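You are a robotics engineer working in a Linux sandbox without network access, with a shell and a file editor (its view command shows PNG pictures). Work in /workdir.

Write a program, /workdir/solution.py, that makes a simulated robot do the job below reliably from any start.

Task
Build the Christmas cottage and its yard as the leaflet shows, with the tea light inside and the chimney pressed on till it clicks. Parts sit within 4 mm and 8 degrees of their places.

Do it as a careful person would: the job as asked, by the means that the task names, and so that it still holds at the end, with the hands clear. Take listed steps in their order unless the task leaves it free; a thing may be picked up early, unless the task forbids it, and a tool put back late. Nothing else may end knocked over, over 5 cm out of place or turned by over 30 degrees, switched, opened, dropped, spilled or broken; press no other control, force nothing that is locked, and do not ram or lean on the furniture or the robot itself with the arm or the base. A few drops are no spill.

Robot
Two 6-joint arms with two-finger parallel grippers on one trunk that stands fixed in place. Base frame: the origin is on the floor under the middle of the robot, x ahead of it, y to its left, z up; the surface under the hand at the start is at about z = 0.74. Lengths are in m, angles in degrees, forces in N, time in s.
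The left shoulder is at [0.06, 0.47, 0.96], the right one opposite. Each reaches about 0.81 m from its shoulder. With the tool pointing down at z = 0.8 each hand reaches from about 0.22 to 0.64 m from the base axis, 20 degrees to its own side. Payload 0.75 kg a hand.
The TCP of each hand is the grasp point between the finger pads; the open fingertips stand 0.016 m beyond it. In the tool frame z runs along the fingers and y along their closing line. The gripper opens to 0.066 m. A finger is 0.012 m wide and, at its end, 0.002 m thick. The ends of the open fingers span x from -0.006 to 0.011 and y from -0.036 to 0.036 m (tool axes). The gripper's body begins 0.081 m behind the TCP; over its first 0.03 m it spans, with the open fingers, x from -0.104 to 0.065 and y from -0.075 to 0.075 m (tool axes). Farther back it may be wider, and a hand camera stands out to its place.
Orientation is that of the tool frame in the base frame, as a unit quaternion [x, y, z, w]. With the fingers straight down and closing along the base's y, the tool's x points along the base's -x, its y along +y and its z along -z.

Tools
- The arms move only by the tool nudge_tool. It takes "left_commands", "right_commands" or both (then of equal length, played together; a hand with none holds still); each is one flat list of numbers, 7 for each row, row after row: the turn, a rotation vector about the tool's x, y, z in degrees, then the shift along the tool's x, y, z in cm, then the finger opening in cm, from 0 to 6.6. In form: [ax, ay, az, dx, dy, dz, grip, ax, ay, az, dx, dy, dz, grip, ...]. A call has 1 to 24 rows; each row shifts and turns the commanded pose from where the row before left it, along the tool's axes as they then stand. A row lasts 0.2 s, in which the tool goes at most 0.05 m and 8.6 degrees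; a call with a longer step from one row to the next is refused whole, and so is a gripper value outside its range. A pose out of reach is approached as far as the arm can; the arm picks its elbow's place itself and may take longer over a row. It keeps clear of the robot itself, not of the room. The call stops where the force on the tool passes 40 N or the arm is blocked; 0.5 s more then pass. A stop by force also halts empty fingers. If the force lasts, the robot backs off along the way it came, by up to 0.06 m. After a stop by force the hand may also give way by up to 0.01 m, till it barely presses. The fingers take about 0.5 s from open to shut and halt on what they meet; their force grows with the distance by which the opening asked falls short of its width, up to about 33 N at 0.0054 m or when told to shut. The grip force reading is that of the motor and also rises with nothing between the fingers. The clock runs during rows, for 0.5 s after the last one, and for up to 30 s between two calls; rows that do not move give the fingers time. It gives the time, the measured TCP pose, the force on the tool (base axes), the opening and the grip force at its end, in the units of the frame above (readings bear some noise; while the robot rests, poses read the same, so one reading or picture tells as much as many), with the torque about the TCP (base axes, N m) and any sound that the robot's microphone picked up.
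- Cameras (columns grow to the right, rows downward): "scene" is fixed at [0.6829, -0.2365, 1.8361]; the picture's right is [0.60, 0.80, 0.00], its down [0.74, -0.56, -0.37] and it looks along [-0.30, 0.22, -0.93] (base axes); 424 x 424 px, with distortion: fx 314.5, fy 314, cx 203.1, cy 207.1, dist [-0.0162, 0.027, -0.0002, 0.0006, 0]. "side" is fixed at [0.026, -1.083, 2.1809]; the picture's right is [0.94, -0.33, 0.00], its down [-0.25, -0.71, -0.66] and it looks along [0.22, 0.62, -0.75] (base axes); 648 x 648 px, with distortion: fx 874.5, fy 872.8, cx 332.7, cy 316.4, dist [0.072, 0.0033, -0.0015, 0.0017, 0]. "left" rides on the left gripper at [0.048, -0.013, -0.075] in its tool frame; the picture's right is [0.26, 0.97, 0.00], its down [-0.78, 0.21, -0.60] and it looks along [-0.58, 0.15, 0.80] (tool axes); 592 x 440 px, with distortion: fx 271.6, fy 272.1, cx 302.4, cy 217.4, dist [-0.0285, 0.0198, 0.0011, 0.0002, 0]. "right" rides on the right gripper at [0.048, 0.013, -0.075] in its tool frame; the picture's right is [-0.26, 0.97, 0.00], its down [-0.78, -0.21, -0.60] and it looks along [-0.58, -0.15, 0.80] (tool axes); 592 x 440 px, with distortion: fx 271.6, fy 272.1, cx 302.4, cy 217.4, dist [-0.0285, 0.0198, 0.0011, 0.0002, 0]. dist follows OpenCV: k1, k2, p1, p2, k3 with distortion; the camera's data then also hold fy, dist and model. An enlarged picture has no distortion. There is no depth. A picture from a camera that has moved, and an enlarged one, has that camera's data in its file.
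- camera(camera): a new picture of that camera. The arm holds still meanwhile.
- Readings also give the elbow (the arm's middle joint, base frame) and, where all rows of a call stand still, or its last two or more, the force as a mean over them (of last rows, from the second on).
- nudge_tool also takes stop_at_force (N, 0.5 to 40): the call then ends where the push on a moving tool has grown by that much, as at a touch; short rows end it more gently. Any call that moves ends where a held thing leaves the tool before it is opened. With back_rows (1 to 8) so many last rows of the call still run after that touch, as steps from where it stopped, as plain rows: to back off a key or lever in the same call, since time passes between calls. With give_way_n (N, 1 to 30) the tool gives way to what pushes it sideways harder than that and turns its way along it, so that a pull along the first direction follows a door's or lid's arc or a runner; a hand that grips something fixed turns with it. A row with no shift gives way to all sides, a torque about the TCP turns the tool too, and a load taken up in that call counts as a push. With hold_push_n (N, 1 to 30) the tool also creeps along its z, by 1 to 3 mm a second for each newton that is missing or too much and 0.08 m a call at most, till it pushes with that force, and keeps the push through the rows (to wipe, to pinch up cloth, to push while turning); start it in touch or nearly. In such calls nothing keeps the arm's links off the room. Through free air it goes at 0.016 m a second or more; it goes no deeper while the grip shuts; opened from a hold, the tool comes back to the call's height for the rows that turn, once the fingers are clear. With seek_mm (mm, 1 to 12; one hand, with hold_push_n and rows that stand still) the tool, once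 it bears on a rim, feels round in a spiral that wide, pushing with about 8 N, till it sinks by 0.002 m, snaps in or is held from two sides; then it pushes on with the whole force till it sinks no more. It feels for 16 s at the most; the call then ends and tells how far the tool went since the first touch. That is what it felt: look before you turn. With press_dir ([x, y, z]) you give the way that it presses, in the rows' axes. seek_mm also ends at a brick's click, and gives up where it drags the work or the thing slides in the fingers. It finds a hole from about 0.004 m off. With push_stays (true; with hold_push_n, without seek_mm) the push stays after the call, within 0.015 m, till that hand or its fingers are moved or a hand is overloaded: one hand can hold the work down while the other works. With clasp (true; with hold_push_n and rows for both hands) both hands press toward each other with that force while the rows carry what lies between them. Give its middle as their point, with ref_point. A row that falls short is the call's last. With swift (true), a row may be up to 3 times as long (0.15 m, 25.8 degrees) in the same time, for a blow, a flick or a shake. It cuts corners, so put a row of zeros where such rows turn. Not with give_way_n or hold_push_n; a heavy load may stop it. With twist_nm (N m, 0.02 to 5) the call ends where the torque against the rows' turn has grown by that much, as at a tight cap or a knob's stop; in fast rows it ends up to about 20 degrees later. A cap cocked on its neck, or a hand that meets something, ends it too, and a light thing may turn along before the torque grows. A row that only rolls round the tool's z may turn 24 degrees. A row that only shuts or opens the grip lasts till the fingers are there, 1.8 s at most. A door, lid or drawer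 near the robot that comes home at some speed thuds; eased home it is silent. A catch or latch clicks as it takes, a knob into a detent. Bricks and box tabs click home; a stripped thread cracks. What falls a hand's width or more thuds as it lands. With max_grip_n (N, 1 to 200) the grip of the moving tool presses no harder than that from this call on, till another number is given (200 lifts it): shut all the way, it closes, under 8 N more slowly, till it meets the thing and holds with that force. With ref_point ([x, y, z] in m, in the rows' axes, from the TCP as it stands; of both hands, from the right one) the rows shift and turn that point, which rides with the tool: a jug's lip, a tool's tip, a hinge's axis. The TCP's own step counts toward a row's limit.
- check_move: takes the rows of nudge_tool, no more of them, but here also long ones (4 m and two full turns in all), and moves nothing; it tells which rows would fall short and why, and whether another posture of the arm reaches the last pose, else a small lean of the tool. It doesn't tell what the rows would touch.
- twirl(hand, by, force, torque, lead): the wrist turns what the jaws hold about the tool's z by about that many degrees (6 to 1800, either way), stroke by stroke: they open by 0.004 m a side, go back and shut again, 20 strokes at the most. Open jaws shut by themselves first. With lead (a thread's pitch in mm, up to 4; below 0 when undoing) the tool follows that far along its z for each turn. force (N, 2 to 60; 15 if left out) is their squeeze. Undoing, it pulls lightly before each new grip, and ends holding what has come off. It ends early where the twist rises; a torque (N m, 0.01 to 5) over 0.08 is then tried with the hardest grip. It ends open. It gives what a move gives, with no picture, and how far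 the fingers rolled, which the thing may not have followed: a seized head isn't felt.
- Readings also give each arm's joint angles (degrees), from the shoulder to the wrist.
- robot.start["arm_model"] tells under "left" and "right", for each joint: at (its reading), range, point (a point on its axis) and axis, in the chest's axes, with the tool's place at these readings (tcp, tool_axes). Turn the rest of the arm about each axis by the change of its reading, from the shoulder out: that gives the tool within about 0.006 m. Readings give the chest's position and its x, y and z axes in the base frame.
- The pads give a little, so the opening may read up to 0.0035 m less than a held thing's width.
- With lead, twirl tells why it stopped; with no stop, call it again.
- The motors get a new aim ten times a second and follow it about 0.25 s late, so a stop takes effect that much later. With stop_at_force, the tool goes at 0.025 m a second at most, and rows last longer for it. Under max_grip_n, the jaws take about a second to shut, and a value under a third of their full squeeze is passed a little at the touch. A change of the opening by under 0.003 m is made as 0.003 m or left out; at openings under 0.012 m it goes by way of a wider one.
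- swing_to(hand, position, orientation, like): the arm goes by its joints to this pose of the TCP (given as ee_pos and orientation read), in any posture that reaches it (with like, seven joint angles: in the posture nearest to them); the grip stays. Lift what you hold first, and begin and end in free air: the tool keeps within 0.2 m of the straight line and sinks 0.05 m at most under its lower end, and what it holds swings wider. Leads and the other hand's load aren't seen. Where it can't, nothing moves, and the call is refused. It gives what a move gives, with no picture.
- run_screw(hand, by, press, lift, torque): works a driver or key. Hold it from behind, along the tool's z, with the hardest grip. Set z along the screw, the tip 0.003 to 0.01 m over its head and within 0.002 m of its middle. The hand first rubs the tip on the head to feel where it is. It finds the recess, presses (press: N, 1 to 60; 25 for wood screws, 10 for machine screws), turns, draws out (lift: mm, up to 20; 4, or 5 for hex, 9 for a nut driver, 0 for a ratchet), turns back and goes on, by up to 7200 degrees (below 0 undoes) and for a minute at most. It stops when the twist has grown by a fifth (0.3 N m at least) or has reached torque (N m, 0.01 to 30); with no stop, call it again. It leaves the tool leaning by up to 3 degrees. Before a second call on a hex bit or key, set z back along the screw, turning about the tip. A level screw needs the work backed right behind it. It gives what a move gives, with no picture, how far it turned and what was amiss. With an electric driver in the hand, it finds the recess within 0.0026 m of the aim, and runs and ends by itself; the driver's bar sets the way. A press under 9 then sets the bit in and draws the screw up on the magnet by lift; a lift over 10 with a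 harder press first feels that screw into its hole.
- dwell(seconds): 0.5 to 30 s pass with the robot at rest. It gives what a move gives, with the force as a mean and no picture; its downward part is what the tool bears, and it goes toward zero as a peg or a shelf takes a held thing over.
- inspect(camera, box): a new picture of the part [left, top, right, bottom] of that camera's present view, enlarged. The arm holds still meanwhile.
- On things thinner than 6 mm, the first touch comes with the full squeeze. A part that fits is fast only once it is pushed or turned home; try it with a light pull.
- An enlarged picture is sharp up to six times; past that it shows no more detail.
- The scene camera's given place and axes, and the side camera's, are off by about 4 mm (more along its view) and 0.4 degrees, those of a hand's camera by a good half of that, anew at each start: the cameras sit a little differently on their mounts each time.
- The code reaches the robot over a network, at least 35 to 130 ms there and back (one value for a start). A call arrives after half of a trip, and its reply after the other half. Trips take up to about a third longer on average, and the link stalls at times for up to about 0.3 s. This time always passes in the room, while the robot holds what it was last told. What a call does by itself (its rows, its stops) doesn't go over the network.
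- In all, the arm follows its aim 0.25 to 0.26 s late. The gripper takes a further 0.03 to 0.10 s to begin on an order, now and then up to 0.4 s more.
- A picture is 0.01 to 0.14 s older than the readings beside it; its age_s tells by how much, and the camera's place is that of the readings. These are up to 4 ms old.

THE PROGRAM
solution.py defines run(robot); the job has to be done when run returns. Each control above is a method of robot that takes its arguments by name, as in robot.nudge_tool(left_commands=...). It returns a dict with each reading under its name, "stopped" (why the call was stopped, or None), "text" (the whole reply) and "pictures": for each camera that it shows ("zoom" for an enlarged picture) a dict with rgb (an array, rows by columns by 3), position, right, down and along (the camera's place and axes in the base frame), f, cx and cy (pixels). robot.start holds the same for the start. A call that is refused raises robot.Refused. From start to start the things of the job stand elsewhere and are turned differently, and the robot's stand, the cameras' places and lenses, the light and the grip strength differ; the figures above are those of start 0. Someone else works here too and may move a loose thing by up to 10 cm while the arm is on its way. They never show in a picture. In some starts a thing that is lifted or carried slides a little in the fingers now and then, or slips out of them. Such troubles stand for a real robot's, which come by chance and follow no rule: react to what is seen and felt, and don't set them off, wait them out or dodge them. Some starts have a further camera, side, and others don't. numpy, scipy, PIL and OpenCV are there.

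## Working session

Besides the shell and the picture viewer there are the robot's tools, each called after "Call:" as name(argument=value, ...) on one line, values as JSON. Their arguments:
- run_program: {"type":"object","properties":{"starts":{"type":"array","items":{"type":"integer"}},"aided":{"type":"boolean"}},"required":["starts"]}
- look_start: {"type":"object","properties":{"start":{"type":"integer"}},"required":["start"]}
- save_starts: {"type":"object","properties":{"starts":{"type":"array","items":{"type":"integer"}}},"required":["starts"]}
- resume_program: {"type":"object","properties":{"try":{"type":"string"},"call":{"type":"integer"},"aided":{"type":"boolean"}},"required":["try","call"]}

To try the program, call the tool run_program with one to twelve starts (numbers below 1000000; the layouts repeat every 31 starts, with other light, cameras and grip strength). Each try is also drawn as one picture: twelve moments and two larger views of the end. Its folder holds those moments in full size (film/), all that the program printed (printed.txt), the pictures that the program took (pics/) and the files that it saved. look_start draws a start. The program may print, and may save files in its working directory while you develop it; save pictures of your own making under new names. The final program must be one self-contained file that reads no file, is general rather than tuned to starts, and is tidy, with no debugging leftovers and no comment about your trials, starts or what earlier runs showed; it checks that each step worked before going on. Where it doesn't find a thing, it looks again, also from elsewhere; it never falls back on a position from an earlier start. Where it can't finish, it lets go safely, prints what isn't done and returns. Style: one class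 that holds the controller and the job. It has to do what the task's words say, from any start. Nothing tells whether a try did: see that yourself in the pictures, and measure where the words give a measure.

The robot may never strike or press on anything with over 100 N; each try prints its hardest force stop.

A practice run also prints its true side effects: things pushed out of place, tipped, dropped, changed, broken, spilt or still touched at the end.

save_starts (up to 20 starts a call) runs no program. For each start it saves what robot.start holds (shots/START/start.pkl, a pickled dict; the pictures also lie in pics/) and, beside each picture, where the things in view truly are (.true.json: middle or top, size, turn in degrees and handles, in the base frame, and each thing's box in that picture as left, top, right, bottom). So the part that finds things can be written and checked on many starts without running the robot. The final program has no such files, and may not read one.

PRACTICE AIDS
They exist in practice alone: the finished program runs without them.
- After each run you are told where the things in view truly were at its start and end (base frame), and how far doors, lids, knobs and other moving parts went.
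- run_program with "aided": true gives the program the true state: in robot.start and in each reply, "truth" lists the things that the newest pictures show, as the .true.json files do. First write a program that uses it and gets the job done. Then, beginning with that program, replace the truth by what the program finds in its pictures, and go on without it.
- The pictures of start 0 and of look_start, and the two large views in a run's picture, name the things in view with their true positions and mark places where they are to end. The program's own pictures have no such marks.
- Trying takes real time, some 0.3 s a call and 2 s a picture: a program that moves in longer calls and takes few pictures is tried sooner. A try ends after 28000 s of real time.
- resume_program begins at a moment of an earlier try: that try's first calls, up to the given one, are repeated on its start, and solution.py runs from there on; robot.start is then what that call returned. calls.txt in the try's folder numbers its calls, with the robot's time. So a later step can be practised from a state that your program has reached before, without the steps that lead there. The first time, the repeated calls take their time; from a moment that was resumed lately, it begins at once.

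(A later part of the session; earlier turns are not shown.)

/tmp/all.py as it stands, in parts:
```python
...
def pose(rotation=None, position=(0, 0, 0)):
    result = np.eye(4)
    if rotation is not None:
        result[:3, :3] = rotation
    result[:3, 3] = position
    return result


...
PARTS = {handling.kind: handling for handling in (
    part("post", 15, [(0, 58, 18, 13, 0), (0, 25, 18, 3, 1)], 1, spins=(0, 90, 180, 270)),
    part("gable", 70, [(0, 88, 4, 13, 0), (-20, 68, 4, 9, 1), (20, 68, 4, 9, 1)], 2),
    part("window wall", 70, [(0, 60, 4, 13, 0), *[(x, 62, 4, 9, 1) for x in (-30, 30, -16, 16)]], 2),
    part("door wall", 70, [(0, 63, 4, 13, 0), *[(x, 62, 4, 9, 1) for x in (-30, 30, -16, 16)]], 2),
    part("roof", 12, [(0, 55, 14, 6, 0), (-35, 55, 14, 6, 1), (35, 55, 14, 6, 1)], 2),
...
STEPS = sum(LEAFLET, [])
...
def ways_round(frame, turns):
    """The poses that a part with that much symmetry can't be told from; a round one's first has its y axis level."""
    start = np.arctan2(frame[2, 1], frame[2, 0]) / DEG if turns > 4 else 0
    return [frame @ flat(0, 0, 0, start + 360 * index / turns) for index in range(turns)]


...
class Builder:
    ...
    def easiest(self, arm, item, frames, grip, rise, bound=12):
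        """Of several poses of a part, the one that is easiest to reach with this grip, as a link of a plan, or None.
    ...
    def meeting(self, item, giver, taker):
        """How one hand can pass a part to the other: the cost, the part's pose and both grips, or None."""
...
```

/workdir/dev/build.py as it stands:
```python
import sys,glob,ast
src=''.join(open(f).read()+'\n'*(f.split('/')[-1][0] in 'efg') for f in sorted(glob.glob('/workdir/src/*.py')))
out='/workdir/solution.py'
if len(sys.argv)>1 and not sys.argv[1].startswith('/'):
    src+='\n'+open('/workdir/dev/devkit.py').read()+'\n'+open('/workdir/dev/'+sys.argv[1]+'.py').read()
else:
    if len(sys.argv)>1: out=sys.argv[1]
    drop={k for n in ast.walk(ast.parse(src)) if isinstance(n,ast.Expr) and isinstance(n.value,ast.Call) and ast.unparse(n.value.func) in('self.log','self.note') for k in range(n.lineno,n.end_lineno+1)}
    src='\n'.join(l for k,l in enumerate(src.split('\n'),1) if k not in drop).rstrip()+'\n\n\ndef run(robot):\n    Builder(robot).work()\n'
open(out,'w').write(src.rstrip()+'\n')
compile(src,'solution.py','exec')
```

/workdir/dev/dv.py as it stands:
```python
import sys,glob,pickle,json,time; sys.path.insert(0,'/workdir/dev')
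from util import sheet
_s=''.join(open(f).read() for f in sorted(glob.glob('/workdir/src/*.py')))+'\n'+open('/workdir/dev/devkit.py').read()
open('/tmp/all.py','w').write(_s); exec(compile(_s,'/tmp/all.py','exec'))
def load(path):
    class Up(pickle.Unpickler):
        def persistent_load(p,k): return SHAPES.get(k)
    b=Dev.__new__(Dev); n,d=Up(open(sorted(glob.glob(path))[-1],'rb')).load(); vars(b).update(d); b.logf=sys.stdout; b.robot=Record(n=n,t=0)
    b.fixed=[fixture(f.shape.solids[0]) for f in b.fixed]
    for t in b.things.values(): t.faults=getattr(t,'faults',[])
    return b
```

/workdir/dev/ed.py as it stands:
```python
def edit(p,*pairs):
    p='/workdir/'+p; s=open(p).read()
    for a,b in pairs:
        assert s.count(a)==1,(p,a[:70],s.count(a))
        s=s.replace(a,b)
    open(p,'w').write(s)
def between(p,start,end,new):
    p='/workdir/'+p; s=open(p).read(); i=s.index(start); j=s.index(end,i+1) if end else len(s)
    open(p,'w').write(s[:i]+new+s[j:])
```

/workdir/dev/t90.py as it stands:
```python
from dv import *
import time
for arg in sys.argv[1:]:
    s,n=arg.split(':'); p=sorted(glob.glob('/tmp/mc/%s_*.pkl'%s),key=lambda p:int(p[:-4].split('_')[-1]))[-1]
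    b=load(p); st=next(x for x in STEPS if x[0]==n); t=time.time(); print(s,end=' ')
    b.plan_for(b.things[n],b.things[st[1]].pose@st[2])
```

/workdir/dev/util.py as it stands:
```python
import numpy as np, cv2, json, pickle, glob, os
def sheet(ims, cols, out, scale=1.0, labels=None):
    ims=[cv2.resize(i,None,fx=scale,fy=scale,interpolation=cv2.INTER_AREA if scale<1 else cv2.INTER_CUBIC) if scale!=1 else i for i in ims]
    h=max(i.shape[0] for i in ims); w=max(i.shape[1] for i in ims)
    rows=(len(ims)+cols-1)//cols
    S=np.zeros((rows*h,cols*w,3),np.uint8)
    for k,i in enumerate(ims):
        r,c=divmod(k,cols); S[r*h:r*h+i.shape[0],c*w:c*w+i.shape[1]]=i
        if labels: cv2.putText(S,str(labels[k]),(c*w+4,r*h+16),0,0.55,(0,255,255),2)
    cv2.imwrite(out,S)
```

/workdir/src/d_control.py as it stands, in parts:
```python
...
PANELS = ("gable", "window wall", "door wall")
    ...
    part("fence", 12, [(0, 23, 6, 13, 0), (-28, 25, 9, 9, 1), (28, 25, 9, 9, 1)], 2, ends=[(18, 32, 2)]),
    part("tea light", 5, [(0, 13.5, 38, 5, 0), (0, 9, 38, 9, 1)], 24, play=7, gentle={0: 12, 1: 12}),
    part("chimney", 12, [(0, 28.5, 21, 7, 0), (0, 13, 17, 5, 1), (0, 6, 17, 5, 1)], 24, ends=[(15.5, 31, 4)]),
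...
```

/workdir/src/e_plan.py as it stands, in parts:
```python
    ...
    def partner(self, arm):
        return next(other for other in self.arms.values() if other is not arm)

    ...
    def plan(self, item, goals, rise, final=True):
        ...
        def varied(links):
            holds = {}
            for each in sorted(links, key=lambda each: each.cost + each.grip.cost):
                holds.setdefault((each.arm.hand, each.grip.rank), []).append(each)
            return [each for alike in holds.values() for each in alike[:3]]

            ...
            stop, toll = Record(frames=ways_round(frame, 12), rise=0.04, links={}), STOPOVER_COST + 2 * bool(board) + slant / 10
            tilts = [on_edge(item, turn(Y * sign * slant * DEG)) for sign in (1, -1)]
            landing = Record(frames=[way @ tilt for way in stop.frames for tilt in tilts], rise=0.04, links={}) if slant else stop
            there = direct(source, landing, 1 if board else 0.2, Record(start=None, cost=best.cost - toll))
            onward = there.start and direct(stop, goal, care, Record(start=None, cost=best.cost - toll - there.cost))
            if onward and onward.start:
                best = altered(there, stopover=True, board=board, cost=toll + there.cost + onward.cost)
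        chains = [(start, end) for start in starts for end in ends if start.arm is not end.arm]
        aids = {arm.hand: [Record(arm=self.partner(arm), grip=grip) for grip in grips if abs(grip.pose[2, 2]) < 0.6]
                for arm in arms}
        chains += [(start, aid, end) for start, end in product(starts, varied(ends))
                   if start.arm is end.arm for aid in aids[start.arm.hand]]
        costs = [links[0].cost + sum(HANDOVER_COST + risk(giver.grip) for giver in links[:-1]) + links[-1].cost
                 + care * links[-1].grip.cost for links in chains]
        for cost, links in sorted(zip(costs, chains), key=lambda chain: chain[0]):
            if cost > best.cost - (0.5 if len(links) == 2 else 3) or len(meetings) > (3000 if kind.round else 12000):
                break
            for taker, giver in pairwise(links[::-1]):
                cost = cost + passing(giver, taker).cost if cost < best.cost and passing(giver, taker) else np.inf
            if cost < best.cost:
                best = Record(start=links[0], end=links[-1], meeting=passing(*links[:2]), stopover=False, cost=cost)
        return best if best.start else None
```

```bash
cd /workdir/dev; cat > t91.py <<'E'
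from dv import *
import time
tl=lambda g:'%d/r%d/%s'%(np.degrees(np.arctan2(-g.pose[2,0],-g.pose[2,2])),g.rank,'+-'[int(g.pose[1,1]<0)])
for arg in sys.argv[1:]:
    s,n=arg.split(':'); p=sorted(glob.glob('/tmp/mc/%s_*.pkl'%s),key=lambda p:int(p[:-4].split('_')[-1]))[-1]
    b=load(p); st=next(x for x in STEPS if x[0]==n); it=b.things[n]; k=PARTS[it.kind]; seat=b.things[st[1]].pose@st[2]
    L,R=b.arms['left'],b.arms['right']
    ends=[l for g in k.grips for l in [b.easiest(R,it,ways_round(seat,2),g,k.entry+.02)] if l]
    starts=[l for g in k.grips for l in [b.easiest(L,it,[it.pose],g,.04)] if l]
    print(s,'ends',sorted({tl(l.grip) for l in ends if abs(l.grip.pose[2,0])>.3}),'starts max',max(abs(int(tl(l.grip).split('/')[0])) for l in starts))
    ok=[(tl(g),tl(e.grip),round(m.cost,1)) for g in k.grips for e in ends for m in [b.meeting(it,Record(arm=L,grip=g),e)] if m]
    print('  ',len(ok),sorted(ok,key=lambda o:abs(int(o[0].split('/')[0])))[:6])
E
export OMP_NUM_THREADS=1; timeout 500 python t91.py "191:window wall" "242:window wall" | cut -c1-600
```

```text
191 ends ['-20/r0/+', '-20/r0/-', '-20/r1/+', '-20/r2/-', '-20/r3/+', '-20/r4/-', '-29/r1/+', '-29/r2/-', '-29/r3/+', '-29/r4/-', '20/r0/+', '20/r0/-', '20/r3/-', '20/r4/+'] starts max 59
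   762 [('59/r1/+', '-20/r0/+', np.float64(1.2)), ('59/r1/+', '-10/r4/+', np.float64(0.0)), ('59/r2/-', '-20/r0/-', np.float64(1.2)), ('59/r2/-', '-10/r3/-', np.float64(0.0)), ('75/r1/+', '0/r0/+', np.float64(1.5)), ('75/r1/+', '-10/r0/+', np.float64(1.3))]
242 ends ['-20/r0/+', '-20/r0/-', '-20/r1/+', '-20/r2/-', '-20/r3/+', '-20/r4/-', '-29/r1/+', '-29/r2/-', '-29/r3/+', '-29/r4/-', '20/r0/+', '20/r0/-', '20/r3/-', '20/r4/+'] starts max 59
   762 [('59/r1/+', '-20/r0/+', np.float64(1.2)), ('59/r1/+', '-10/r4/+', np.float64(0.0)), ('59/r2/-', '-20/r0/-', np.float64(1.2)), ('59/r2/-', '-10/r3/-', np.float64(0.0)), ('75/r1/+', '0/r0/+', np.float64(1.5)), ('75/r1/+', '-10/r0/+', np.float64(1.3))]
```

```bash
cd /workdir; cat > /tmp/e.py <<'E'
import sys; sys.path.insert(0,'/workdir/dev')
from ed import *
edit('src/e_plan.py',('''                   if start.arm is end.arm for aid in aids[start.arm.hand]]
''','''                   if start.arm is end.arm for aid in aids[start.arm.hand]]
        chains += [(start, *pair, end) for start, end in product(varied(starts), varied(ends))
                   if start.arm is not end.arm and item.kind in PANELS
                   for pair in product(aids[start.arm.hand][:12], aids[end.arm.hand][:12])]
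'''))
edit('src/d_control.py',('play=7, gentle={0: 12, 1: 12}),','play=7, gentle={0: 12, 1: 12, 2: 12}, ends=[(9, 18, -7)]),'))
E
python /tmp/e.py; cd dev; export OMP_NUM_THREADS=1; python t90.py "191:window wall" "223:window wall" "229:window wall" "242:window wall" "149:tea light" "150:tea light" "203:tea light" "205:tea light" "226:tea light" "259:tea light"
```

```text
191 [0 0s] PLAN window wall 3.5s none
223 [0 0s] PLAN window wall 4.1s none
229 [0 0s] PLAN window wall 5.6s none
242 [0 0s] PLAN window wall 5.4s none
149 [0 0s] PLAN tea light 2.3s none
150 [0 0s] PLAN tea light 2.0s none
203 [0 0s] PLAN tea light 2.5s start right 63/r2 1.94 end left 0/r0 0.37 meet 0/r0 0.6 = 9.5
205 [0 0s] PLAN tea light 3.2s none
226 [0 0s] PLAN tea light 3.3s none
259 [0 0s] PLAN tea light 3.6s none
```

```bash
cd /workdir/dev; cat >> t91.py <<'E'
    A=[g for g in k.grips if abs(g.pose[2,2])<.6]; print([tl(g) for g in A[:24]])
    print([(tl(g),tl(h)) for g in A[:12] for h in A[:12] if b.meeting(it,Record(arm=R,grip=g),Record(arm=L,grip=h))][:5])
    print([(tl(g.grip),tl(h)) for g in starts[:30] for h in A[:12] if b.meeting(it,g,Record(arm=R,grip=h))][:5])
E
sed -i 's/^    ok=/    ok=[] and /' t91.py; export OMP_NUM_THREADS=1; timeout 500 python t91.py "191:window wall" | cut -c1-500 | tail -3
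```

```text
['59/r0/+', '59/r0/-', '59/r1/+', '59/r1/-', '59/r2/+', '59/r2/-', '59/r3/+', '59/r3/-', '59/r4/+', '59/r4/-', '75/r0/+', '75/r0/-', '75/r1/+', '75/r1/-', '75/r2/+', '75/r2/-', '75/r3/+', '75/r3/-', '75/r4/+', '75/r4/-', '-59/r0/+', '90/r0/+', '-59/r0/-', '90/r0/-']
[('59/r0/+', '59/r2/-'), ('59/r0/-', '59/r1/+'), ('59/r1/+', '59/r0/-'), ('59/r1/+', '59/r2/-'), ('59/r1/+', '59/r4/-')]
[('45/r0/-', '59/r1/+'), ('-20/r0/+', '59/r1/+'), ('-20/r0/-', '59/r2/-')]
```

```bash
cd /workdir; cat > /tmp/e.py <<'E'
import sys; sys.path.insert(0,'/workdir/dev')
from ed import *
edit('src/e_plan.py',('''        aids = {arm.hand: [Record(arm=self.partner(arm), grip=grip) for grip in grips if abs(grip.pose[2, 2]) < 0.6]
                for arm in arms}
''','''        sidelong = sorted((grip for grip in grips if abs(grip.pose[2, 2]) < 0.6), key=lambda grip: abs(grip.pose[2, 2]) > 0.1)
        aids = {arm.hand: [Record(arm=self.partner(arm), grip=grip) for grip in sidelong] for arm in arms}
'''),('[:12], aids[end.arm.hand][:12]','[:10], aids[end.arm.hand][:10]'))
E
python /tmp/e.py; cd dev; export OMP_NUM_THREADS=1; python t90.py "191:window wall" "223:window wall" "229:window wall" "242:window wall"; (timeout 500 python mc.py "[191,203,226]" > /tmp/m1.txt &  timeout 500 python mc.py "[242,205,259]" > /tmp/m2.txt; wait); cat /tmp/m1.txt /tmp/m2.txt | cut -c1-200
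```

```text
191 [0 0s] PLAN window wall 3.5s start left 10/r0 0.02 end right 0/r0 0.04 meet 90/r2 0.7 = 17.3
223 [0 0s] PLAN window wall 2.3s start left 10/r0 0.02 end right -20/r0 0.69 meet 90/r2 0.7 = 18.0
229 [0 0s] PLAN window wall 3.4s start left 10/r0 0.02 end right -10/r0 0.75 meet 90/r2 0.7 = 17.8
242 [0 0s] PLAN window wall 2.8s start left 10/r0 0.02 end right -10/r0 0.08 meet 90/r2 0.7 = 17.1
191 ok 88s n=634 F:gable 2; h:gabl*2; h:wind*3; h:pink; h:red ; h:lamp; h:fenc
203 ok 62s n=571 moved; T:moved; h:tea 
226 ok 114s n=644 A:green tree; h:gree*3; F:tea light; h:tea ; h:chim; h:pink; h:red 
242 ok 80s n=630 h:wind*3; h:lamp; h:fenc
205 ok 117s n=597 A:green tree; h:gree*2; h:tea ; h:pink
259 FAIL tea light 186s n=148 A:tea light*5; T:no grip gets hold of the tea light*5; EXC
```

```bash
cd /workdir && python dev/build.py exp19
```

```text
(no output)
```

Call:
run_program(starts=[70,71,72,73,74,75,77,107])

```text
start 70: the program ran to its end; ended at 1706 s after 999 calls; force stops 0; side effects: none; picture: runs/041_start70/film.png
truly, at the start (base frame, m): snowy yard base middle [0.426, 0.128, 0.752], turned -159.0 degrees; grooved corner post middle [0.307, 0.563, 0.785], turned -95.0 degrees; grooved corner post middle [0.301, 0.497, 0.785], turned -95.0 degrees; grooved corner post middle [0.296, 0.431, 0.785], turned -95.0 degrees; grooved corner post middle [0.29, 0.365, 0.785], turned -95.0 degrees; door wall middle [0.364, 0.523, 0.793], turned -95.0 degrees; window wall middle [0.353, 0.393, 0.793], turned -95.0 degrees; gable wall middle [0.425, 0.538, 0.812], turned -95.0 degrees; gable wall middle [0.5, 0.531, 0.812], turned -95.0 degrees; battery tea light middle [0.249, -0.327, 0.753], turned -101.0 degrees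; cottage roof middle [0.483, 0.363, 0.794], turned -92.0 degrees; picket fence middle [0.343, -0.284, 0.77], turned -84.0 degrees; picket fence middle [0.398, -0.278, 0.77], turned -84.0 degrees; green brush tree middle [0.525, -0.098, 0.804], turned -84.0 degrees; pink brush tree middle [0.534, -0.183, 0.786], turned -84.0 degrees; red brush tree middle [0.56, -0.409, 0.754], turned -117.0 degrees
truly, at the end (base frame, m): snowy yard base middle [0.369, 0.071, 0.752], turned -160.0 degrees; grooved corner post middle [0.443, 0.021, 0.787], turned 110.0 degrees; grooved corner post middle [0.343, -0.015, 0.787], turned 20.0 degrees; grooved corner post middle [0.318, 0.055, 0.787], turned -70.0 degrees; grooved corner post middle [0.418, 0.091, 0.787], turned -160.0 degrees; door wall middle [0.368, 0.072, 0.795], turned 20.0 degrees; window wall middle [0.393, 0.003, 0.795], turned 20.0 degrees; gable wall middle [0.331, 0.02, 0.814], turned 110.0 degrees; gable wall middle [0.431, 0.057, 0.814], turned 110.0 degrees; battery tea light middle [0.381, 0.037, 0.778], turned 130.0 degrees; cottage roof middle [0.381, 0.039, 0.859], turned -160.0 degrees; picket fence middle [0.285, 0.133, 0.772], turned -160.0 degrees; picket fence middle [0.394, 0.171, 0.772], turned -160.0 degrees; green brush tree middle [0.487, 0.048, 0.806], turned -95.0 degrees; pink brush tree middle [0.456, 0.124, 0.788], turned 29.0 degrees; red brush tree middle [0.291, -0.016, 0.796], turned -36.0 degrees
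The cottage and its yard are built.

start 71: the program ran to its end; ended at 1652 s after 946 calls; force stops 0; side effects: none; picture: runs/041_start71/film.png
truly, at the start (base frame, m): snowy yard base middle [0.455, 0.028, 0.752], turned -171.0 degrees; grooved corner post middle [0.349, 0.465, 0.785], turned -94.0 degrees; grooved corner post middle [0.344, 0.399, 0.785], turned -94.0 degrees; grooved corner post middle [0.339, 0.333, 0.785], turned -94.0 degrees; grooved corner post middle [0.334, 0.267, 0.785], turned -94.0 degrees; door wall middle [0.406, 0.425, 0.793], turned -94.0 degrees; window wall middle [0.396, 0.296, 0.793], turned -94.0 degrees; gable wall middle [0.467, 0.441, 0.812], turned -94.0 degrees; gable wall middle [0.542, 0.435, 0.812], turned -94.0 degrees; battery tea light middle [0.518, -0.131, 0.765], turned 6.0 degrees; cottage roof middle [0.535, 0.291, 0.794], turned 33.0 degrees; picket fence middle [0.369, -0.359, 0.77], turned -90.0 degrees; picket fence middle [0.424, -0.359, 0.77], turned -90.0 degrees; green brush tree middle [0.604, -0.514, 0.754], turned -177.0 degrees; pink brush tree middle [0.57, -0.281, 0.786], turned -90.0 degrees; red brush tree middle [0.569, -0.366, 0.794], turned -90.0 degrees
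truly, at the end (base frame, m): snowy yard base middle [0.368, 0.039, 0.752], turned -173.0 degrees; grooved corner post middle [0.429, -0.026, 0.787], turned 97.0 degrees; grooved corner post middle [0.324, -0.039, 0.787], turned 7.0 degrees; grooved corner post middle [0.315, 0.034, 0.787], turned -83.0 degrees; grooved corner post middle [0.42, 0.048, 0.787], turned -173.0 degrees; door wall middle [0.368, 0.041, 0.795], turned -173.0 degrees; window wall middle [0.376, -0.032, 0.795], turned -173.0 degrees; gable wall middle [0.32, -0.003, 0.814], turned 97.0 degrees; gable wall middle [0.425, 0.01, 0.814], turned -83.0 degrees; battery tea light middle [0.372, 0.004, 0.778], turned -22.0 degrees; cottage roof middle [0.373, 0.004, 0.859], turned 7.0 degrees; picket fence middle [0.3, 0.117, 0.772], turned 7.0 degrees; picket fence middle [0.415, 0.131, 0.772], turned -173.0 degrees; green brush tree middle [0.477, -0.01, 0.806], turned -108.0 degrees; pink brush tree middle [0.464, 0.071, 0.788], turned -82.0 degrees; red brush tree middle [0.273, -0.029, 0.796], turned 19.0 degrees
The cottage and its yard are built.

start 72: the program ran to its end; ended at 1607 s after 954 calls; force stops 0; side effects: none; picture: runs/041_start72/film.png
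truly, at the start (base frame, m): snowy yard base middle [0.457, -0.025, 0.752], turned -1.0 degrees; grooved corner post middle [0.357, 0.449, 0.785], turned -93.0 degrees; grooved corner post middle [0.353, 0.384, 0.785], turned -93.0 degrees; grooved corner post middle [0.349, 0.318, 0.785], turned -93.0 degrees; grooved corner post middle [0.346, 0.252, 0.785], turned -93.0 degrees; door wall middle [0.415, 0.411, 0.793], turned -93.0 degrees; window wall middle [0.408, 0.281, 0.793], turned -93.0 degrees; gable wall middle [0.476, 0.428, 0.812], turned -93.0 degrees; gable wall middle [0.551, 0.424, 0.812], turned -93.0 degrees; battery tea light middle [0.634, -0.295, 0.759], turned -93.0 degrees; cottage roof middle [0.536, 0.267, 0.794], turned -137.0 degrees; picket fence middle [0.354, -0.361, 0.77], turned -91.0 degrees; picket fence middle [0.409, -0.362, 0.77], turned -91.0 degrees; green brush tree middle [0.612, -0.2, 0.798], turned 144.0 degrees; pink brush tree middle [0.495, -0.513, 0.753], turned 177.0 degrees; red brush tree middle [0.554, -0.368, 0.794], turned -91.0 degrees
truly, at the end (base frame, m): snowy yard base middle [0.373, 0.039, 0.752], turned 2.0 degrees; grooved corner post middle [0.317, 0.109, 0.787], turned -88.0 degrees; grooved corner post middle [0.423, 0.112, 0.787], turned -178.0 degrees; grooved corner post middle [0.426, 0.038, 0.787], turned 92.0 degrees; grooved corner post middle [0.32, 0.035, 0.787], turned 2.0 degrees; door wall middle [0.374, 0.036, 0.795], turned 2.0 degrees; window wall middle [0.371, 0.11, 0.795], turned -178.0 degrees; gable wall middle [0.424, 0.075, 0.814], turned 92.0 degrees; gable wall middle [0.318, 0.071, 0.814], turned -88.0 degrees; battery tea light middle [0.372, 0.074, 0.778], turned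 37.0 degrees; cottage roof middle [0.37, 0.073, 0.859], turned -178.0 degrees; picket fence middle [0.434, -0.045, 0.772], turned -178.0 degrees; picket fence middle [0.318, -0.049, 0.772], turned -178.0 degrees; green brush tree middle [0.268, 0.097, 0.806], turned 140.0 degrees; pink brush tree middle [0.274, 0.015, 0.788], turned 84.0 degrees; red brush tree middle [0.474, 0.097, 0.796], turned -24.0 degrees
The cottage and its yard are built.

start 73: the program ran to its end; ended at 1591 s after 945 calls; force stops 0; side effects: none; picture: runs/041_start73/film.png
truly, at the start (base frame, m): snowy yard base middle [0.485, 0.11, 0.752], turned 83.0 degrees; grooved corner post middle [0.415, 0.522, 0.785], turned -88.0 degrees; grooved corner post middle [0.417, 0.456, 0.785], turned -88.0 degrees; grooved corner post middle [0.419, 0.39, 0.785], turned -88.0 degrees; grooved corner post middle [0.421, 0.324, 0.785], turned -88.0 degrees; door wall middle [0.476, 0.488, 0.793], turned -88.0 degrees; window wall middle [0.48, 0.358, 0.793], turned -88.0 degrees; gable wall middle [0.536, 0.51, 0.812], turned -88.0 degrees; gable wall middle [0.611, 0.512, 0.812], turned -88.0 degrees; battery tea light middle [0.596, -0.133, 0.776], turned -166.0 degrees; cottage roof middle [0.578, 0.353, 0.794], turned 71.0 degrees; picket fence middle [0.405, -0.259, 0.77], turned -94.0 degrees; picket fence middle [0.46, -0.262, 0.77], turned -94.0 degrees; green brush tree middle [0.668, -0.193, 0.798], turned -16.0 degrees; pink brush tree middle [0.541, -0.419, 0.753], turned -13.0 degrees; red brush tree middle [0.604, -0.277, 0.794], turned -94.0 degrees
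truly, at the end (base frame, m): snowy yard base middle [0.389, 0.095, 0.753], turned 85.0 degrees; grooved corner post middle [0.313, 0.048, 0.787], turned -5.0 degrees; grooved corner post middle [0.322, 0.154, 0.787], turned -95.0 degrees; grooved corner post middle [0.396, 0.147, 0.788], turned 175.0 degrees; grooved corner post middle [0.386, 0.042, 0.787], turned 85.0 degrees; door wall middle [0.391, 0.094, 0.795], turned -95.0 degrees; window wall middle [0.318, 0.1, 0.795], turned 85.0 degrees; gable wall middle [0.359, 0.15, 0.814], turned -5.0 degrees; gable wall middle [0.349, 0.045, 0.814], turned -6.0 degrees; battery tea light middle [0.355, 0.098, 0.778], turned -166.0 degrees; cottage roof middle [0.354, 0.098, 0.859], turned 85.0 degrees; picket fence middle [0.48, 0.145, 0.772], turned -95.0 degrees; picket fence middle [0.469, 0.029, 0.772], turned 85.0 degrees; green brush tree middle [0.318, -0.003, 0.806], turned 92.0 degrees; pink brush tree middle [0.4, -0.006, 0.788], turned -118.0 degrees; red brush tree middle [0.343, 0.202, 0.797], turned 41.0 degrees
The cottage and its yard are built.

start 74: the program ran to its end; ended at 1631 s after 970 calls; force stops 0; side effects: none; picture: runs/041_start74/film.png
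truly, at the start (base frame, m): snowy yard base middle [0.548, 0.099, 0.752], turned -95.0 degrees; grooved corner post middle [0.396, 0.493, 0.785], turned -91.0 degrees; grooved corner post middle [0.395, 0.427, 0.785], turned -91.0 degrees; grooved corner post middle [0.395, 0.361, 0.785], turned -91.0 degrees; grooved corner post middle [0.394, 0.295, 0.785], turned -91.0 degrees; door wall middle [0.456, 0.458, 0.793], turned -91.0 degrees; window wall middle [0.454, 0.328, 0.793], turned -91.0 degrees; gable wall middle [0.516, 0.477, 0.812], turned -91.0 degrees; gable wall middle [0.591, 0.476, 0.812], turned -91.0 degrees; battery tea light middle [0.611, -0.206, 0.776], turned 141.0 degrees; cottage roof middle [0.564, 0.339, 0.794], turned -91.0 degrees; picket fence middle [0.398, -0.299, 0.77], turned -90.0 degrees; picket fence middle [0.453, -0.298, 0.77], turned -90.0 degrees; green brush tree middle [0.597, -0.132, 0.804], turned -90.0 degrees; pink brush tree middle [0.379, -0.456, 0.753], turned 30.0 degrees; red brush tree middle [0.741, -0.31, 0.754], turned 5.0 degrees
truly, at the end (base frame, m): snowy yard base middle [0.408, 0.072, 0.752], turned -96.0 degrees; grooved corner post middle [0.485, 0.117, 0.787], turned 174.0 degrees; grooved corner post middle [0.474, 0.012, 0.787], turned 84.0 degrees; grooved corner post middle [0.4, 0.02, 0.787], turned -6.0 degrees; grooved corner post middle [0.412, 0.125, 0.787], turned -96.0 degrees; door wall middle [0.405, 0.072, 0.795], turned 84.0 degrees; window wall middle [0.48, 0.064, 0.795], turned 84.0 degrees; gable wall middle [0.438, 0.015, 0.814], turned 174.0 degrees; gable wall middle [0.449, 0.121, 0.814], turned -6.0 degrees; battery tea light middle [0.443, 0.068, 0.778], turned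 147.0 degrees; cottage roof middle [0.443, 0.067, 0.859], turned -96.0 degrees; picket fence middle [0.316, 0.023, 0.772], turned -96.0 degrees; picket fence middle [0.329, 0.139, 0.772], turned -96.0 degrees; green brush tree middle [0.48, 0.168, 0.806], turned -108.0 degrees; pink brush tree middle [0.399, 0.173, 0.788], turned 34.0 degrees; red brush tree middle [0.452, -0.036, 0.796], turned -23.0 degrees
The cottage and its yard are built.

start 75: the program ran to its end; ended at 1457 s after 879 calls; force stops 0; side effects: none; picture: runs/041_start75/film.png
truly, at the start (base frame, m): snowy yard base middle [0.468, 0.043, 0.752], turned -79.0 degrees; grooved corner post middle [0.37, 0.456, 0.785], turned -91.0 degrees; grooved corner post middle [0.368, 0.39, 0.785], turned -91.0 degrees; grooved corner post middle [0.366, 0.324, 0.785], turned -91.0 degrees; grooved corner post middle [0.365, 0.258, 0.785], turned -91.0 degrees; door wall middle [0.429, 0.42, 0.793], turned -91.0 degrees; window wall middle [0.426, 0.29, 0.793], turned -91.0 degrees; gable wall middle [0.489, 0.438, 0.812], turned -91.0 degrees; gable wall middle [0.564, 0.437, 0.812], turned -91.0 degrees; battery tea light middle [0.543, -0.254, 0.776], turned -171.0 degrees; cottage roof middle [0.557, 0.297, 0.794], turned 2.0 degrees; picket fence middle [0.359, -0.354, 0.77], turned -91.0 degrees; picket fence middle [0.414, -0.355, 0.77], turned -91.0 degrees; green brush tree middle [0.563, -0.194, 0.804], turned -91.0 degrees; pink brush tree middle [0.621, -0.263, 0.78], turned -171.0 degrees; red brush tree middle [0.459, -0.429, 0.788], turned -14.0 degrees
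truly, at the end (base frame, m): snowy yard base middle [0.369, 0.041, 0.752], turned -78.0 degrees; grooved corner post middle [0.428, 0.108, 0.787], turned -168.0 degrees; grooved corner post middle [0.451, 0.005, 0.787], turned 102.0 degrees; grooved corner post middle [0.379, -0.011, 0.787], turned 12.0 degrees; grooved corner post middle [0.356, 0.093, 0.787], turned -78.0 degrees; door wall middle [0.367, 0.041, 0.795], turned -78.0 degrees; window wall middle [0.44, 0.056, 0.795], turned 102.0 degrees; gable wall middle [0.415, -0.003, 0.814], turned -168.0 degrees; gable wall middle [0.393, 0.101, 0.814], turned 12.0 degrees; battery tea light middle [0.403, 0.05, 0.778], turned 94.0 degrees; cottage roof middle [0.404, 0.047, 0.859], turned -78.0 degrees; picket fence middle [0.298, -0.033, 0.772], turned 102.0 degrees; picket fence middle [0.273, 0.08, 0.772], turned 102.0 degrees; green brush tree middle [0.408, 0.155, 0.806], turned -73.0 degrees; pink brush tree middle [0.328, 0.135, 0.788], turned 154.0 degrees; red brush tree middle [0.445, -0.047, 0.796], turned 19.0 degrees
The cottage and its yard are built.

start 77: the program ran to its end; ended at 1592 s after 958 calls; force stops 0; side effects: none; picture: runs/041_start77/film.png
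truly, at the start (base frame, m): snowy yard base middle [0.49, 0.115, 0.752], turned -90.0 degrees; grooved corner post middle [0.371, 0.558, 0.785], turned -103.0 degrees; grooved corner post middle [0.356, 0.494, 0.785], turned -103.0 degrees; grooved corner post middle [0.341, 0.43, 0.785], turned -103.0 degrees; grooved corner post middle [0.326, 0.365, 0.785], turned -103.0 degrees; door wall middle [0.422, 0.511, 0.793], turned -103.0 degrees; window wall middle [0.392, 0.384, 0.793], turned -103.0 degrees; gable wall middle [0.485, 0.517, 0.812], turned -103.0 degrees; gable wall middle [0.558, 0.5, 0.812], turned -103.0 degrees; battery tea light middle [0.361, -0.112, 0.776], turned 124.0 degrees; cottage roof middle [0.551, 0.38, 0.785], turned 77.0 degrees; picket fence middle [0.358, -0.244, 0.77], turned -93.0 degrees; picket fence middle [0.413, -0.247, 0.77], turned -93.0 degrees; green brush tree middle [0.623, -0.151, 0.798], turned 31.0 degrees; pink brush tree middle [0.562, -0.174, 0.786], turned -93.0 degrees; red brush tree middle [0.559, -0.326, 0.788], turned 152.0 degrees
truly, at the end (base frame, m): snowy yard base middle [0.373, 0.111, 0.752], turned -91.0 degrees; grooved corner post middle [0.446, 0.164, 0.787], turned 179.0 degrees; grooved corner post middle [0.445, 0.058, 0.787], turned 89.0 degrees; grooved corner post middle [0.371, 0.058, 0.787], turned -1.0 degrees; grooved corner post middle [0.372, 0.164, 0.787], turned -91.0 degrees; door wall middle [0.372, 0.111, 0.795], turned -91.0 degrees; window wall middle [0.446, 0.11, 0.795], turned -91.0 degrees; gable wall middle [0.407, 0.058, 0.814], turned 180.0 degrees; gable wall middle [0.409, 0.164, 0.814], turned 179.0 degrees; battery tea light middle [0.409, 0.111, 0.778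], turned -39.0 degrees; cottage roof middle [0.408, 0.109, 0.859], turned -91.0 degrees; picket fence middle [0.287, 0.055, 0.772], turned 90.0 degrees; picket fence middle [0.288, 0.17, 0.772], turned 89.0 degrees; green brush tree middle [0.436, 0.214, 0.806], turned 33.0 degrees; pink brush tree middle [0.354, 0.211, 0.788], turned 89.0 degrees; red brush tree middle [0.427, 0.008, 0.796], turned -40.0 degrees
The cottage and its yard are built.

start 107: the program ran to its end; ended at 1745 s after 1017 calls; force stops 0; side effects: none; picture: runs/041_start107/film.png
truly, at the start (base frame, m): snowy yard base middle [0.461, 0.028, 0.752], turned 87.0 degrees; grooved corner post middle [0.341, 0.414, 0.785], turned -90.0 degrees; grooved corner post middle [0.341, 0.348, 0.785], turned -90.0 degrees; grooved corner post middle [0.341, 0.282, 0.785], turned -90.0 degrees; grooved corner post middle [0.342, 0.216, 0.785], turned -90.0 degrees; door wall middle [0.401, 0.379, 0.793], turned -90.0 degrees; window wall middle [0.402, 0.249, 0.793], turned -90.0 degrees; gable wall middle [0.461, 0.399, 0.812], turned -90.0 degrees; gable wall middle [0.536, 0.4, 0.812], turned -90.0 degrees; battery tea light middle [0.308, -0.264, 0.765], turned -43.0 degrees; cottage roof middle [0.512, 0.263, 0.794], turned -90.0 degrees; picket fence middle [0.357, -0.351, 0.77], turned -94.0 degrees; picket fence middle [0.412, -0.355, 0.77], turned -94.0 degrees; green brush tree middle [0.526, -0.108, 0.782], turned -109.0 degrees; pink brush tree middle [0.688, -0.32, 0.753], turned -91.0 degrees; red brush tree middle [0.593, -0.438, 0.788], turned 12.0 degrees
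truly, at the end (base frame, m): snowy yard base middle [0.367, 0.028, 0.752], turned 88.0 degrees; grooved corner post middle [0.293, -0.022, 0.787], turned -2.0 degrees; grooved corner post middle [0.298, 0.084, 0.787], turned -92.0 degrees; grooved corner post middle [0.372, 0.081, 0.787], turned 178.0 degrees; grooved corner post middle [0.367, -0.025, 0.787], turned 88.0 degrees; door wall middle [0.37, 0.028, 0.795], turned 88.0 degrees; window wall middle [0.295, 0.031, 0.795], turned 88.0 degrees; gable wall middle [0.335, 0.082, 0.814], turned -3.0 degrees; gable wall middle [0.33, -0.024, 0.814], turned 177.0 degrees; cottage roof middle [0.333, 0.03, 0.859], turned -93.0 degrees; picket fence middle [0.456, 0.082, 0.772], turned -92.0 degrees; picket fence middle [0.451, -0.033, 0.772], turned 88.0 degrees; green brush tree middle [0.301, -0.072, 0.806], turned -95.0 degrees; pink brush tree middle [0.383, -0.073, 0.788], turned -107.0 degrees; red brush tree middle [0.317, 0.133, 0.796], turned 21.0 degrees; little lamp post middle [0.414, -0.009, 0.796], turned -128.0 degrees
The cottage and its yard are built.
```

```bash
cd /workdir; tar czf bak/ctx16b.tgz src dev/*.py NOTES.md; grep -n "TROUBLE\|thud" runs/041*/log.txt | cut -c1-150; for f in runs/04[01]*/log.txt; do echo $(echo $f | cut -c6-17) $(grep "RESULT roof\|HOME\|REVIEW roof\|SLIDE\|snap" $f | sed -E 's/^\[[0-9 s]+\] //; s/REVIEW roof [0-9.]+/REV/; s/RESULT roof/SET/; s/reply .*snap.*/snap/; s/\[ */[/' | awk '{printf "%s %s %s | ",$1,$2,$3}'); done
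```

```text
runs/041_start107/log.txt:290:[525 890s] TROUBLE the roof slipped out of the fingers
runs/041_start71/log.txt:149:[266 508s] TROUBLE the tea light sits badly in the fingers
runs/041_start72/log.txt:381:[679 1138s] TROUBLE the red tree slipped out of the fingers
runs/041_start73/log.txt:150:[282 498s] TROUBLE the tea light sits badly in the fingers
runs/041_start74/log.txt:144:[265 495s] TROUBLE the tea light sits badly in the fingers
runs/041_start77/log.txt:488:[850 1411s] TROUBLE the fence 1 sits badly in the fingers
040_start62/ SET [-0.59 -0.93 | snap | HOME [-0.57 -0.91 | REV [0.2 -0.44 |
040_start63/ SET [0.81 -0.83 | snap | HOME [-0.64 -1.22 | REV [0.02 0.34 |
040_start64/ SET [0.51 0.54 | snap | REV [1.17 0.97 |
040_start65/ SET [-0.53 -0.63 | snap | HOME [0.76 -1.05 | REV [2.7 -0.91 | SLIDE [-2.38 0.85 | HOME [0.75 -0.91 | REV [1.54 -1.06 |
040_start66/ SET [0.84 -0.02 | snap | HOME [1.41 -0.97 | REV [1.7 -0.2 |
040_start67/ SET [0.75 -0.45 | snap | HOME [0.25 0.22 | REV [0.85 0.21 | REV [0.5 0.09 |
040_start68/ SET [-0.81 -0.65 | snap | HOME [1.43 0.1 | REV [3.32 1.15 | SLIDE [-2.45 -1.08 | HOME [1.17 0.33 | REV [2.25 0.57 |
040_start76/ SET [-0.27 0.06 |
041_start107 SET [0.8 0.24 | snap | HOME [0.08 1.05 | REV [0.33 0.45 |
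041_start70/ SET [0.29 -0.26 | snap | HOME [3.73 1.09 | SLIDE [-3.78 -1.14 | HOME [-0.01 0.59 | REV [0.71 0.66 |
041_start71/ SET [-0.99 -0.57 | snap | HOME [3.94 -0.09 | SLIDE [-4.07 0.2 | HOME [1.76 -0.51 | REV [2.17 -0.76 |
041_start72/ SET [-0.25 -0.43 | snap | HOME [-0.61 -0.88 | REV [0.14 -0.88 |
041_start73/ SET [0.65 0.37 | snap | REV [0.41 0.43 |
041_start74/ SET [0.85 0.24 | snap | HOME [0.98 -0.55 | REV [1.71 -0.62 |
041_start75/ SET [0.71 -0.51 | snap | HOME [-0.21 0.68 | REV [1.54 -1.11 |
041_start77/ SET [0.25 -0.6 | snap | HOME [-0.1 -1.16 | REV [0.91 -1.07 |
```

View /workdir/runs/041_start75/film.png

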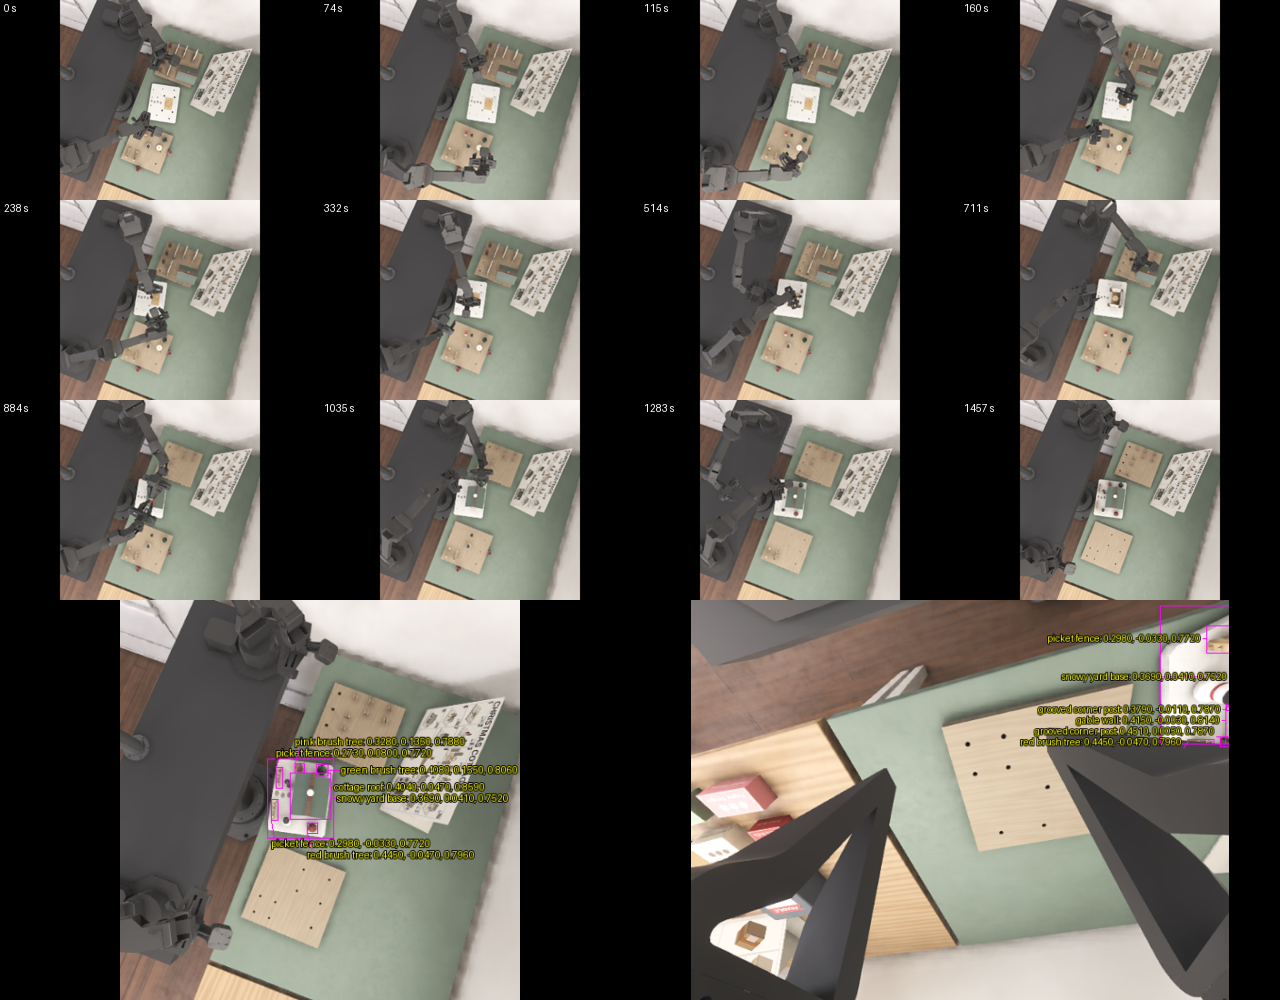

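```bash
cd /workdir && for a in 71:149 73:150 74:144 77:488; do s=${a%:*}; l=${a#*:}; echo "-- $s"; sed -n "$((l-6)),$((l+14))p" runs/041_start$s/log.txt | grep "PLAN\|closed\|TROUBLE\|RESULT\|seek" | cut -c1-170; done; for a in 107:290 72:381; do s=${a%:*}; l=${a#*:}; echo "-- $s"; sed -n "$((l-5)),$((l+12))p" runs/041_start$s/log.txt | grep -v "see#\|doubt" | cut -c1-170; done
```

```text
-- 71
[266 508s]   seek#75 tea light 0.69>0.75 -> [-0.33 -0.1   0.96 -0.74  0.33  0.06]
[266 508s] TROUBLE the tea light sits badly in the fingers
[267 513s] PLAN tea light 3.4s start right -32/r0 0.00 end right -32/r0 0.16 STOP [ 380. -260.  758.] = 6.6
[271 524s]   seek#79 tea light 0.78>0.80
[277 532s] PLAN tea light 0.6s start right 0/r0 0.00 end right 0/r0 0.49  = 1.4
[285 544s] closed tea light 36.30 38.00 [ 0.45  0.    0.87 -0.   -0.02  0.  ]
[287 547s] PLAN tea light 0.0s start right 0/r0 0.00 end right 0/r0 0.07  = 1.0
[295 565s]   seek#84 tea light 0.73>0.80 -> [-0.39  0.12 -0.38 -0.44  3.51  0.  ]
-- 73
[271 465s] PLAN tea light 0.0s start right -19/r0 0.00 end right -19/r0 1.54  = 3.2
[282 498s]   seek#78 tea light 0.64>0.79 -> [ 0.32  1.15  0.51  4.98 -0.83 -0.07]
[282 498s] TROUBLE the tea light sits badly in the fingers
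[283 503s] PLAN tea light 0.0s start right -16/r0 0.00 end right -16/r0 1.37  = 3.1
[289 508s]   seek#83 tea light 0.71>0.74
[294 512s]   seek#86 tea light 0.74>0.76
-- 74
[254 457s] PLAN tea light 0.0s start right -19/r0 0.00 end right -19/r0 3.04  = 4.7
[265 495s]   seek#77 tea light 0.72>0.85 -> [ 0.17  0.4   0.48  1.86 -0.54  0.03]
[265 495s] TROUBLE the tea light sits badly in the fingers
[266 500s] PLAN tea light 0.0s start right -16/r0 0.00 end right -16/r0 5.14  = 6.8
[275 519s]   seek#82 tea light 0.75>0.82 -> [ 0.06  0.29  0.41  0.9   0.06 -0.  ]
[280 523s]   seek#87 tea light 0.74>0.77
-- 77
[832 1362s] PLAN fence 1 6.8s start right -29/r1 0.13 end left 38/r2 0.26 meet 38/r2 0.0 = 6.8
[840 1383s] closed fence 1 7.80 9.00 [-0.11 -0.   -0.43  0.    0.04  0.  ]
[842 1386s] PLAN fence 1 0.0s start right -29/r1 0.00 end right -29/r1 6.15  = 8.8
[850 1411s] TROUBLE the fence 1 sits badly in the fingers
[852 1415s] PLAN fence 1 1.8s start right -30/r1 0.00 end left 38/r2 0.27 meet 38/r2 0.0 = 6.7
[865 1438s] closed fence 1 7.80 9.00 [ 1.11  0.   -0.48 -0.    0.26 -0.  ]
[871 1442s]   seek#248 fence 1 0.85>0.87
[871 1442s] PLAN fence 1 0.0s start left 38/r2 0.00 end left 38/r2 0.25  = 1.7
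-- 107
[513 868s] PLAN roof 0.0s start left 10/r0 0.02 end left 10/r0 0.02  = 0.1
[520 878s] closed roof 13.20 14.00 [-0.71  0.   -0.79 -0.   -0.14 -0.  ]
[522 881s] PLAN roof 0.0s start left 9/r0 0.00 end left 9/r0 0.01  = 0.0
[525 890s]   reply ['stopped in row 4 (left hand): the held thing left the tool; the commanded pose is now the measured one'] [2.7, -1.5, 1.0] [-0.5, 0.4, -1.2]
[525 890s] TROUBLE the roof slipped out of the fingers
[536 907s] PIN#146 roof True [521.78 257.93 793.25] tilt 1 0.44/15.50/0.69 0.46/13.99/0.76 0.48/12.26/0.43 0.50/11.49/0.32 0.43/9.80/0.29 0.35/15.50/0.44
[536 907s] PLAN roof 0.1s start left 10/r1 0.01 end left 10/r1 0.02  = 1.0
[544 920s] closed roof 13.20 14.00 [ 0.11 -0.    0.43  0.    0.08  0.  ]
[546 923s] PLAN roof 0.0s start left 10/r1 0.00 end left 10/r1 0.02  = 1.0
-- 72
[666 1089s] PLAN red tree 12.9s start right 45/r2 0.28 end left 52/r0 0.94 meet 52/r0 0.4 = 9.3
[676 1122s] closed red tree 15.10 15.00 [ 0.1   0.   -0.67 -0.    0.01 -0.  ]
[678 1125s] PLAN red tree 7.8s start right 45/r2 0.00 end left 52/r0 0.86 meet 52/r0 0.5 = 9.0
[679 1138s]   reply ['stopped in row 17 (right hand): the held thing left the tool; the commanded pose is now the measured one'] [0.9, -0.9, 0.2] [0.2, 0.2, 0.9]
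[679 1138s] TROUBLE the red tree slipped out of the fingers
[692 1158s] PIN#192 red tree False [ 495.36 -222.34  769.55] tilt 36
[710 1193s] PIN#198 red tree True [525.47 -84.69 754.39] tilt 104 0.76/2.34/0.75 0.50/1.61/0.57 0.55/1.40/0.53 0.24/0.56/0.40 0.17/0.51/0.28
[710 1193s] PLAN red tree 3.7s start right -119/r3 0.45 end left 29/r0 0.65 meet 29/r0 1.2 = 7.5
```

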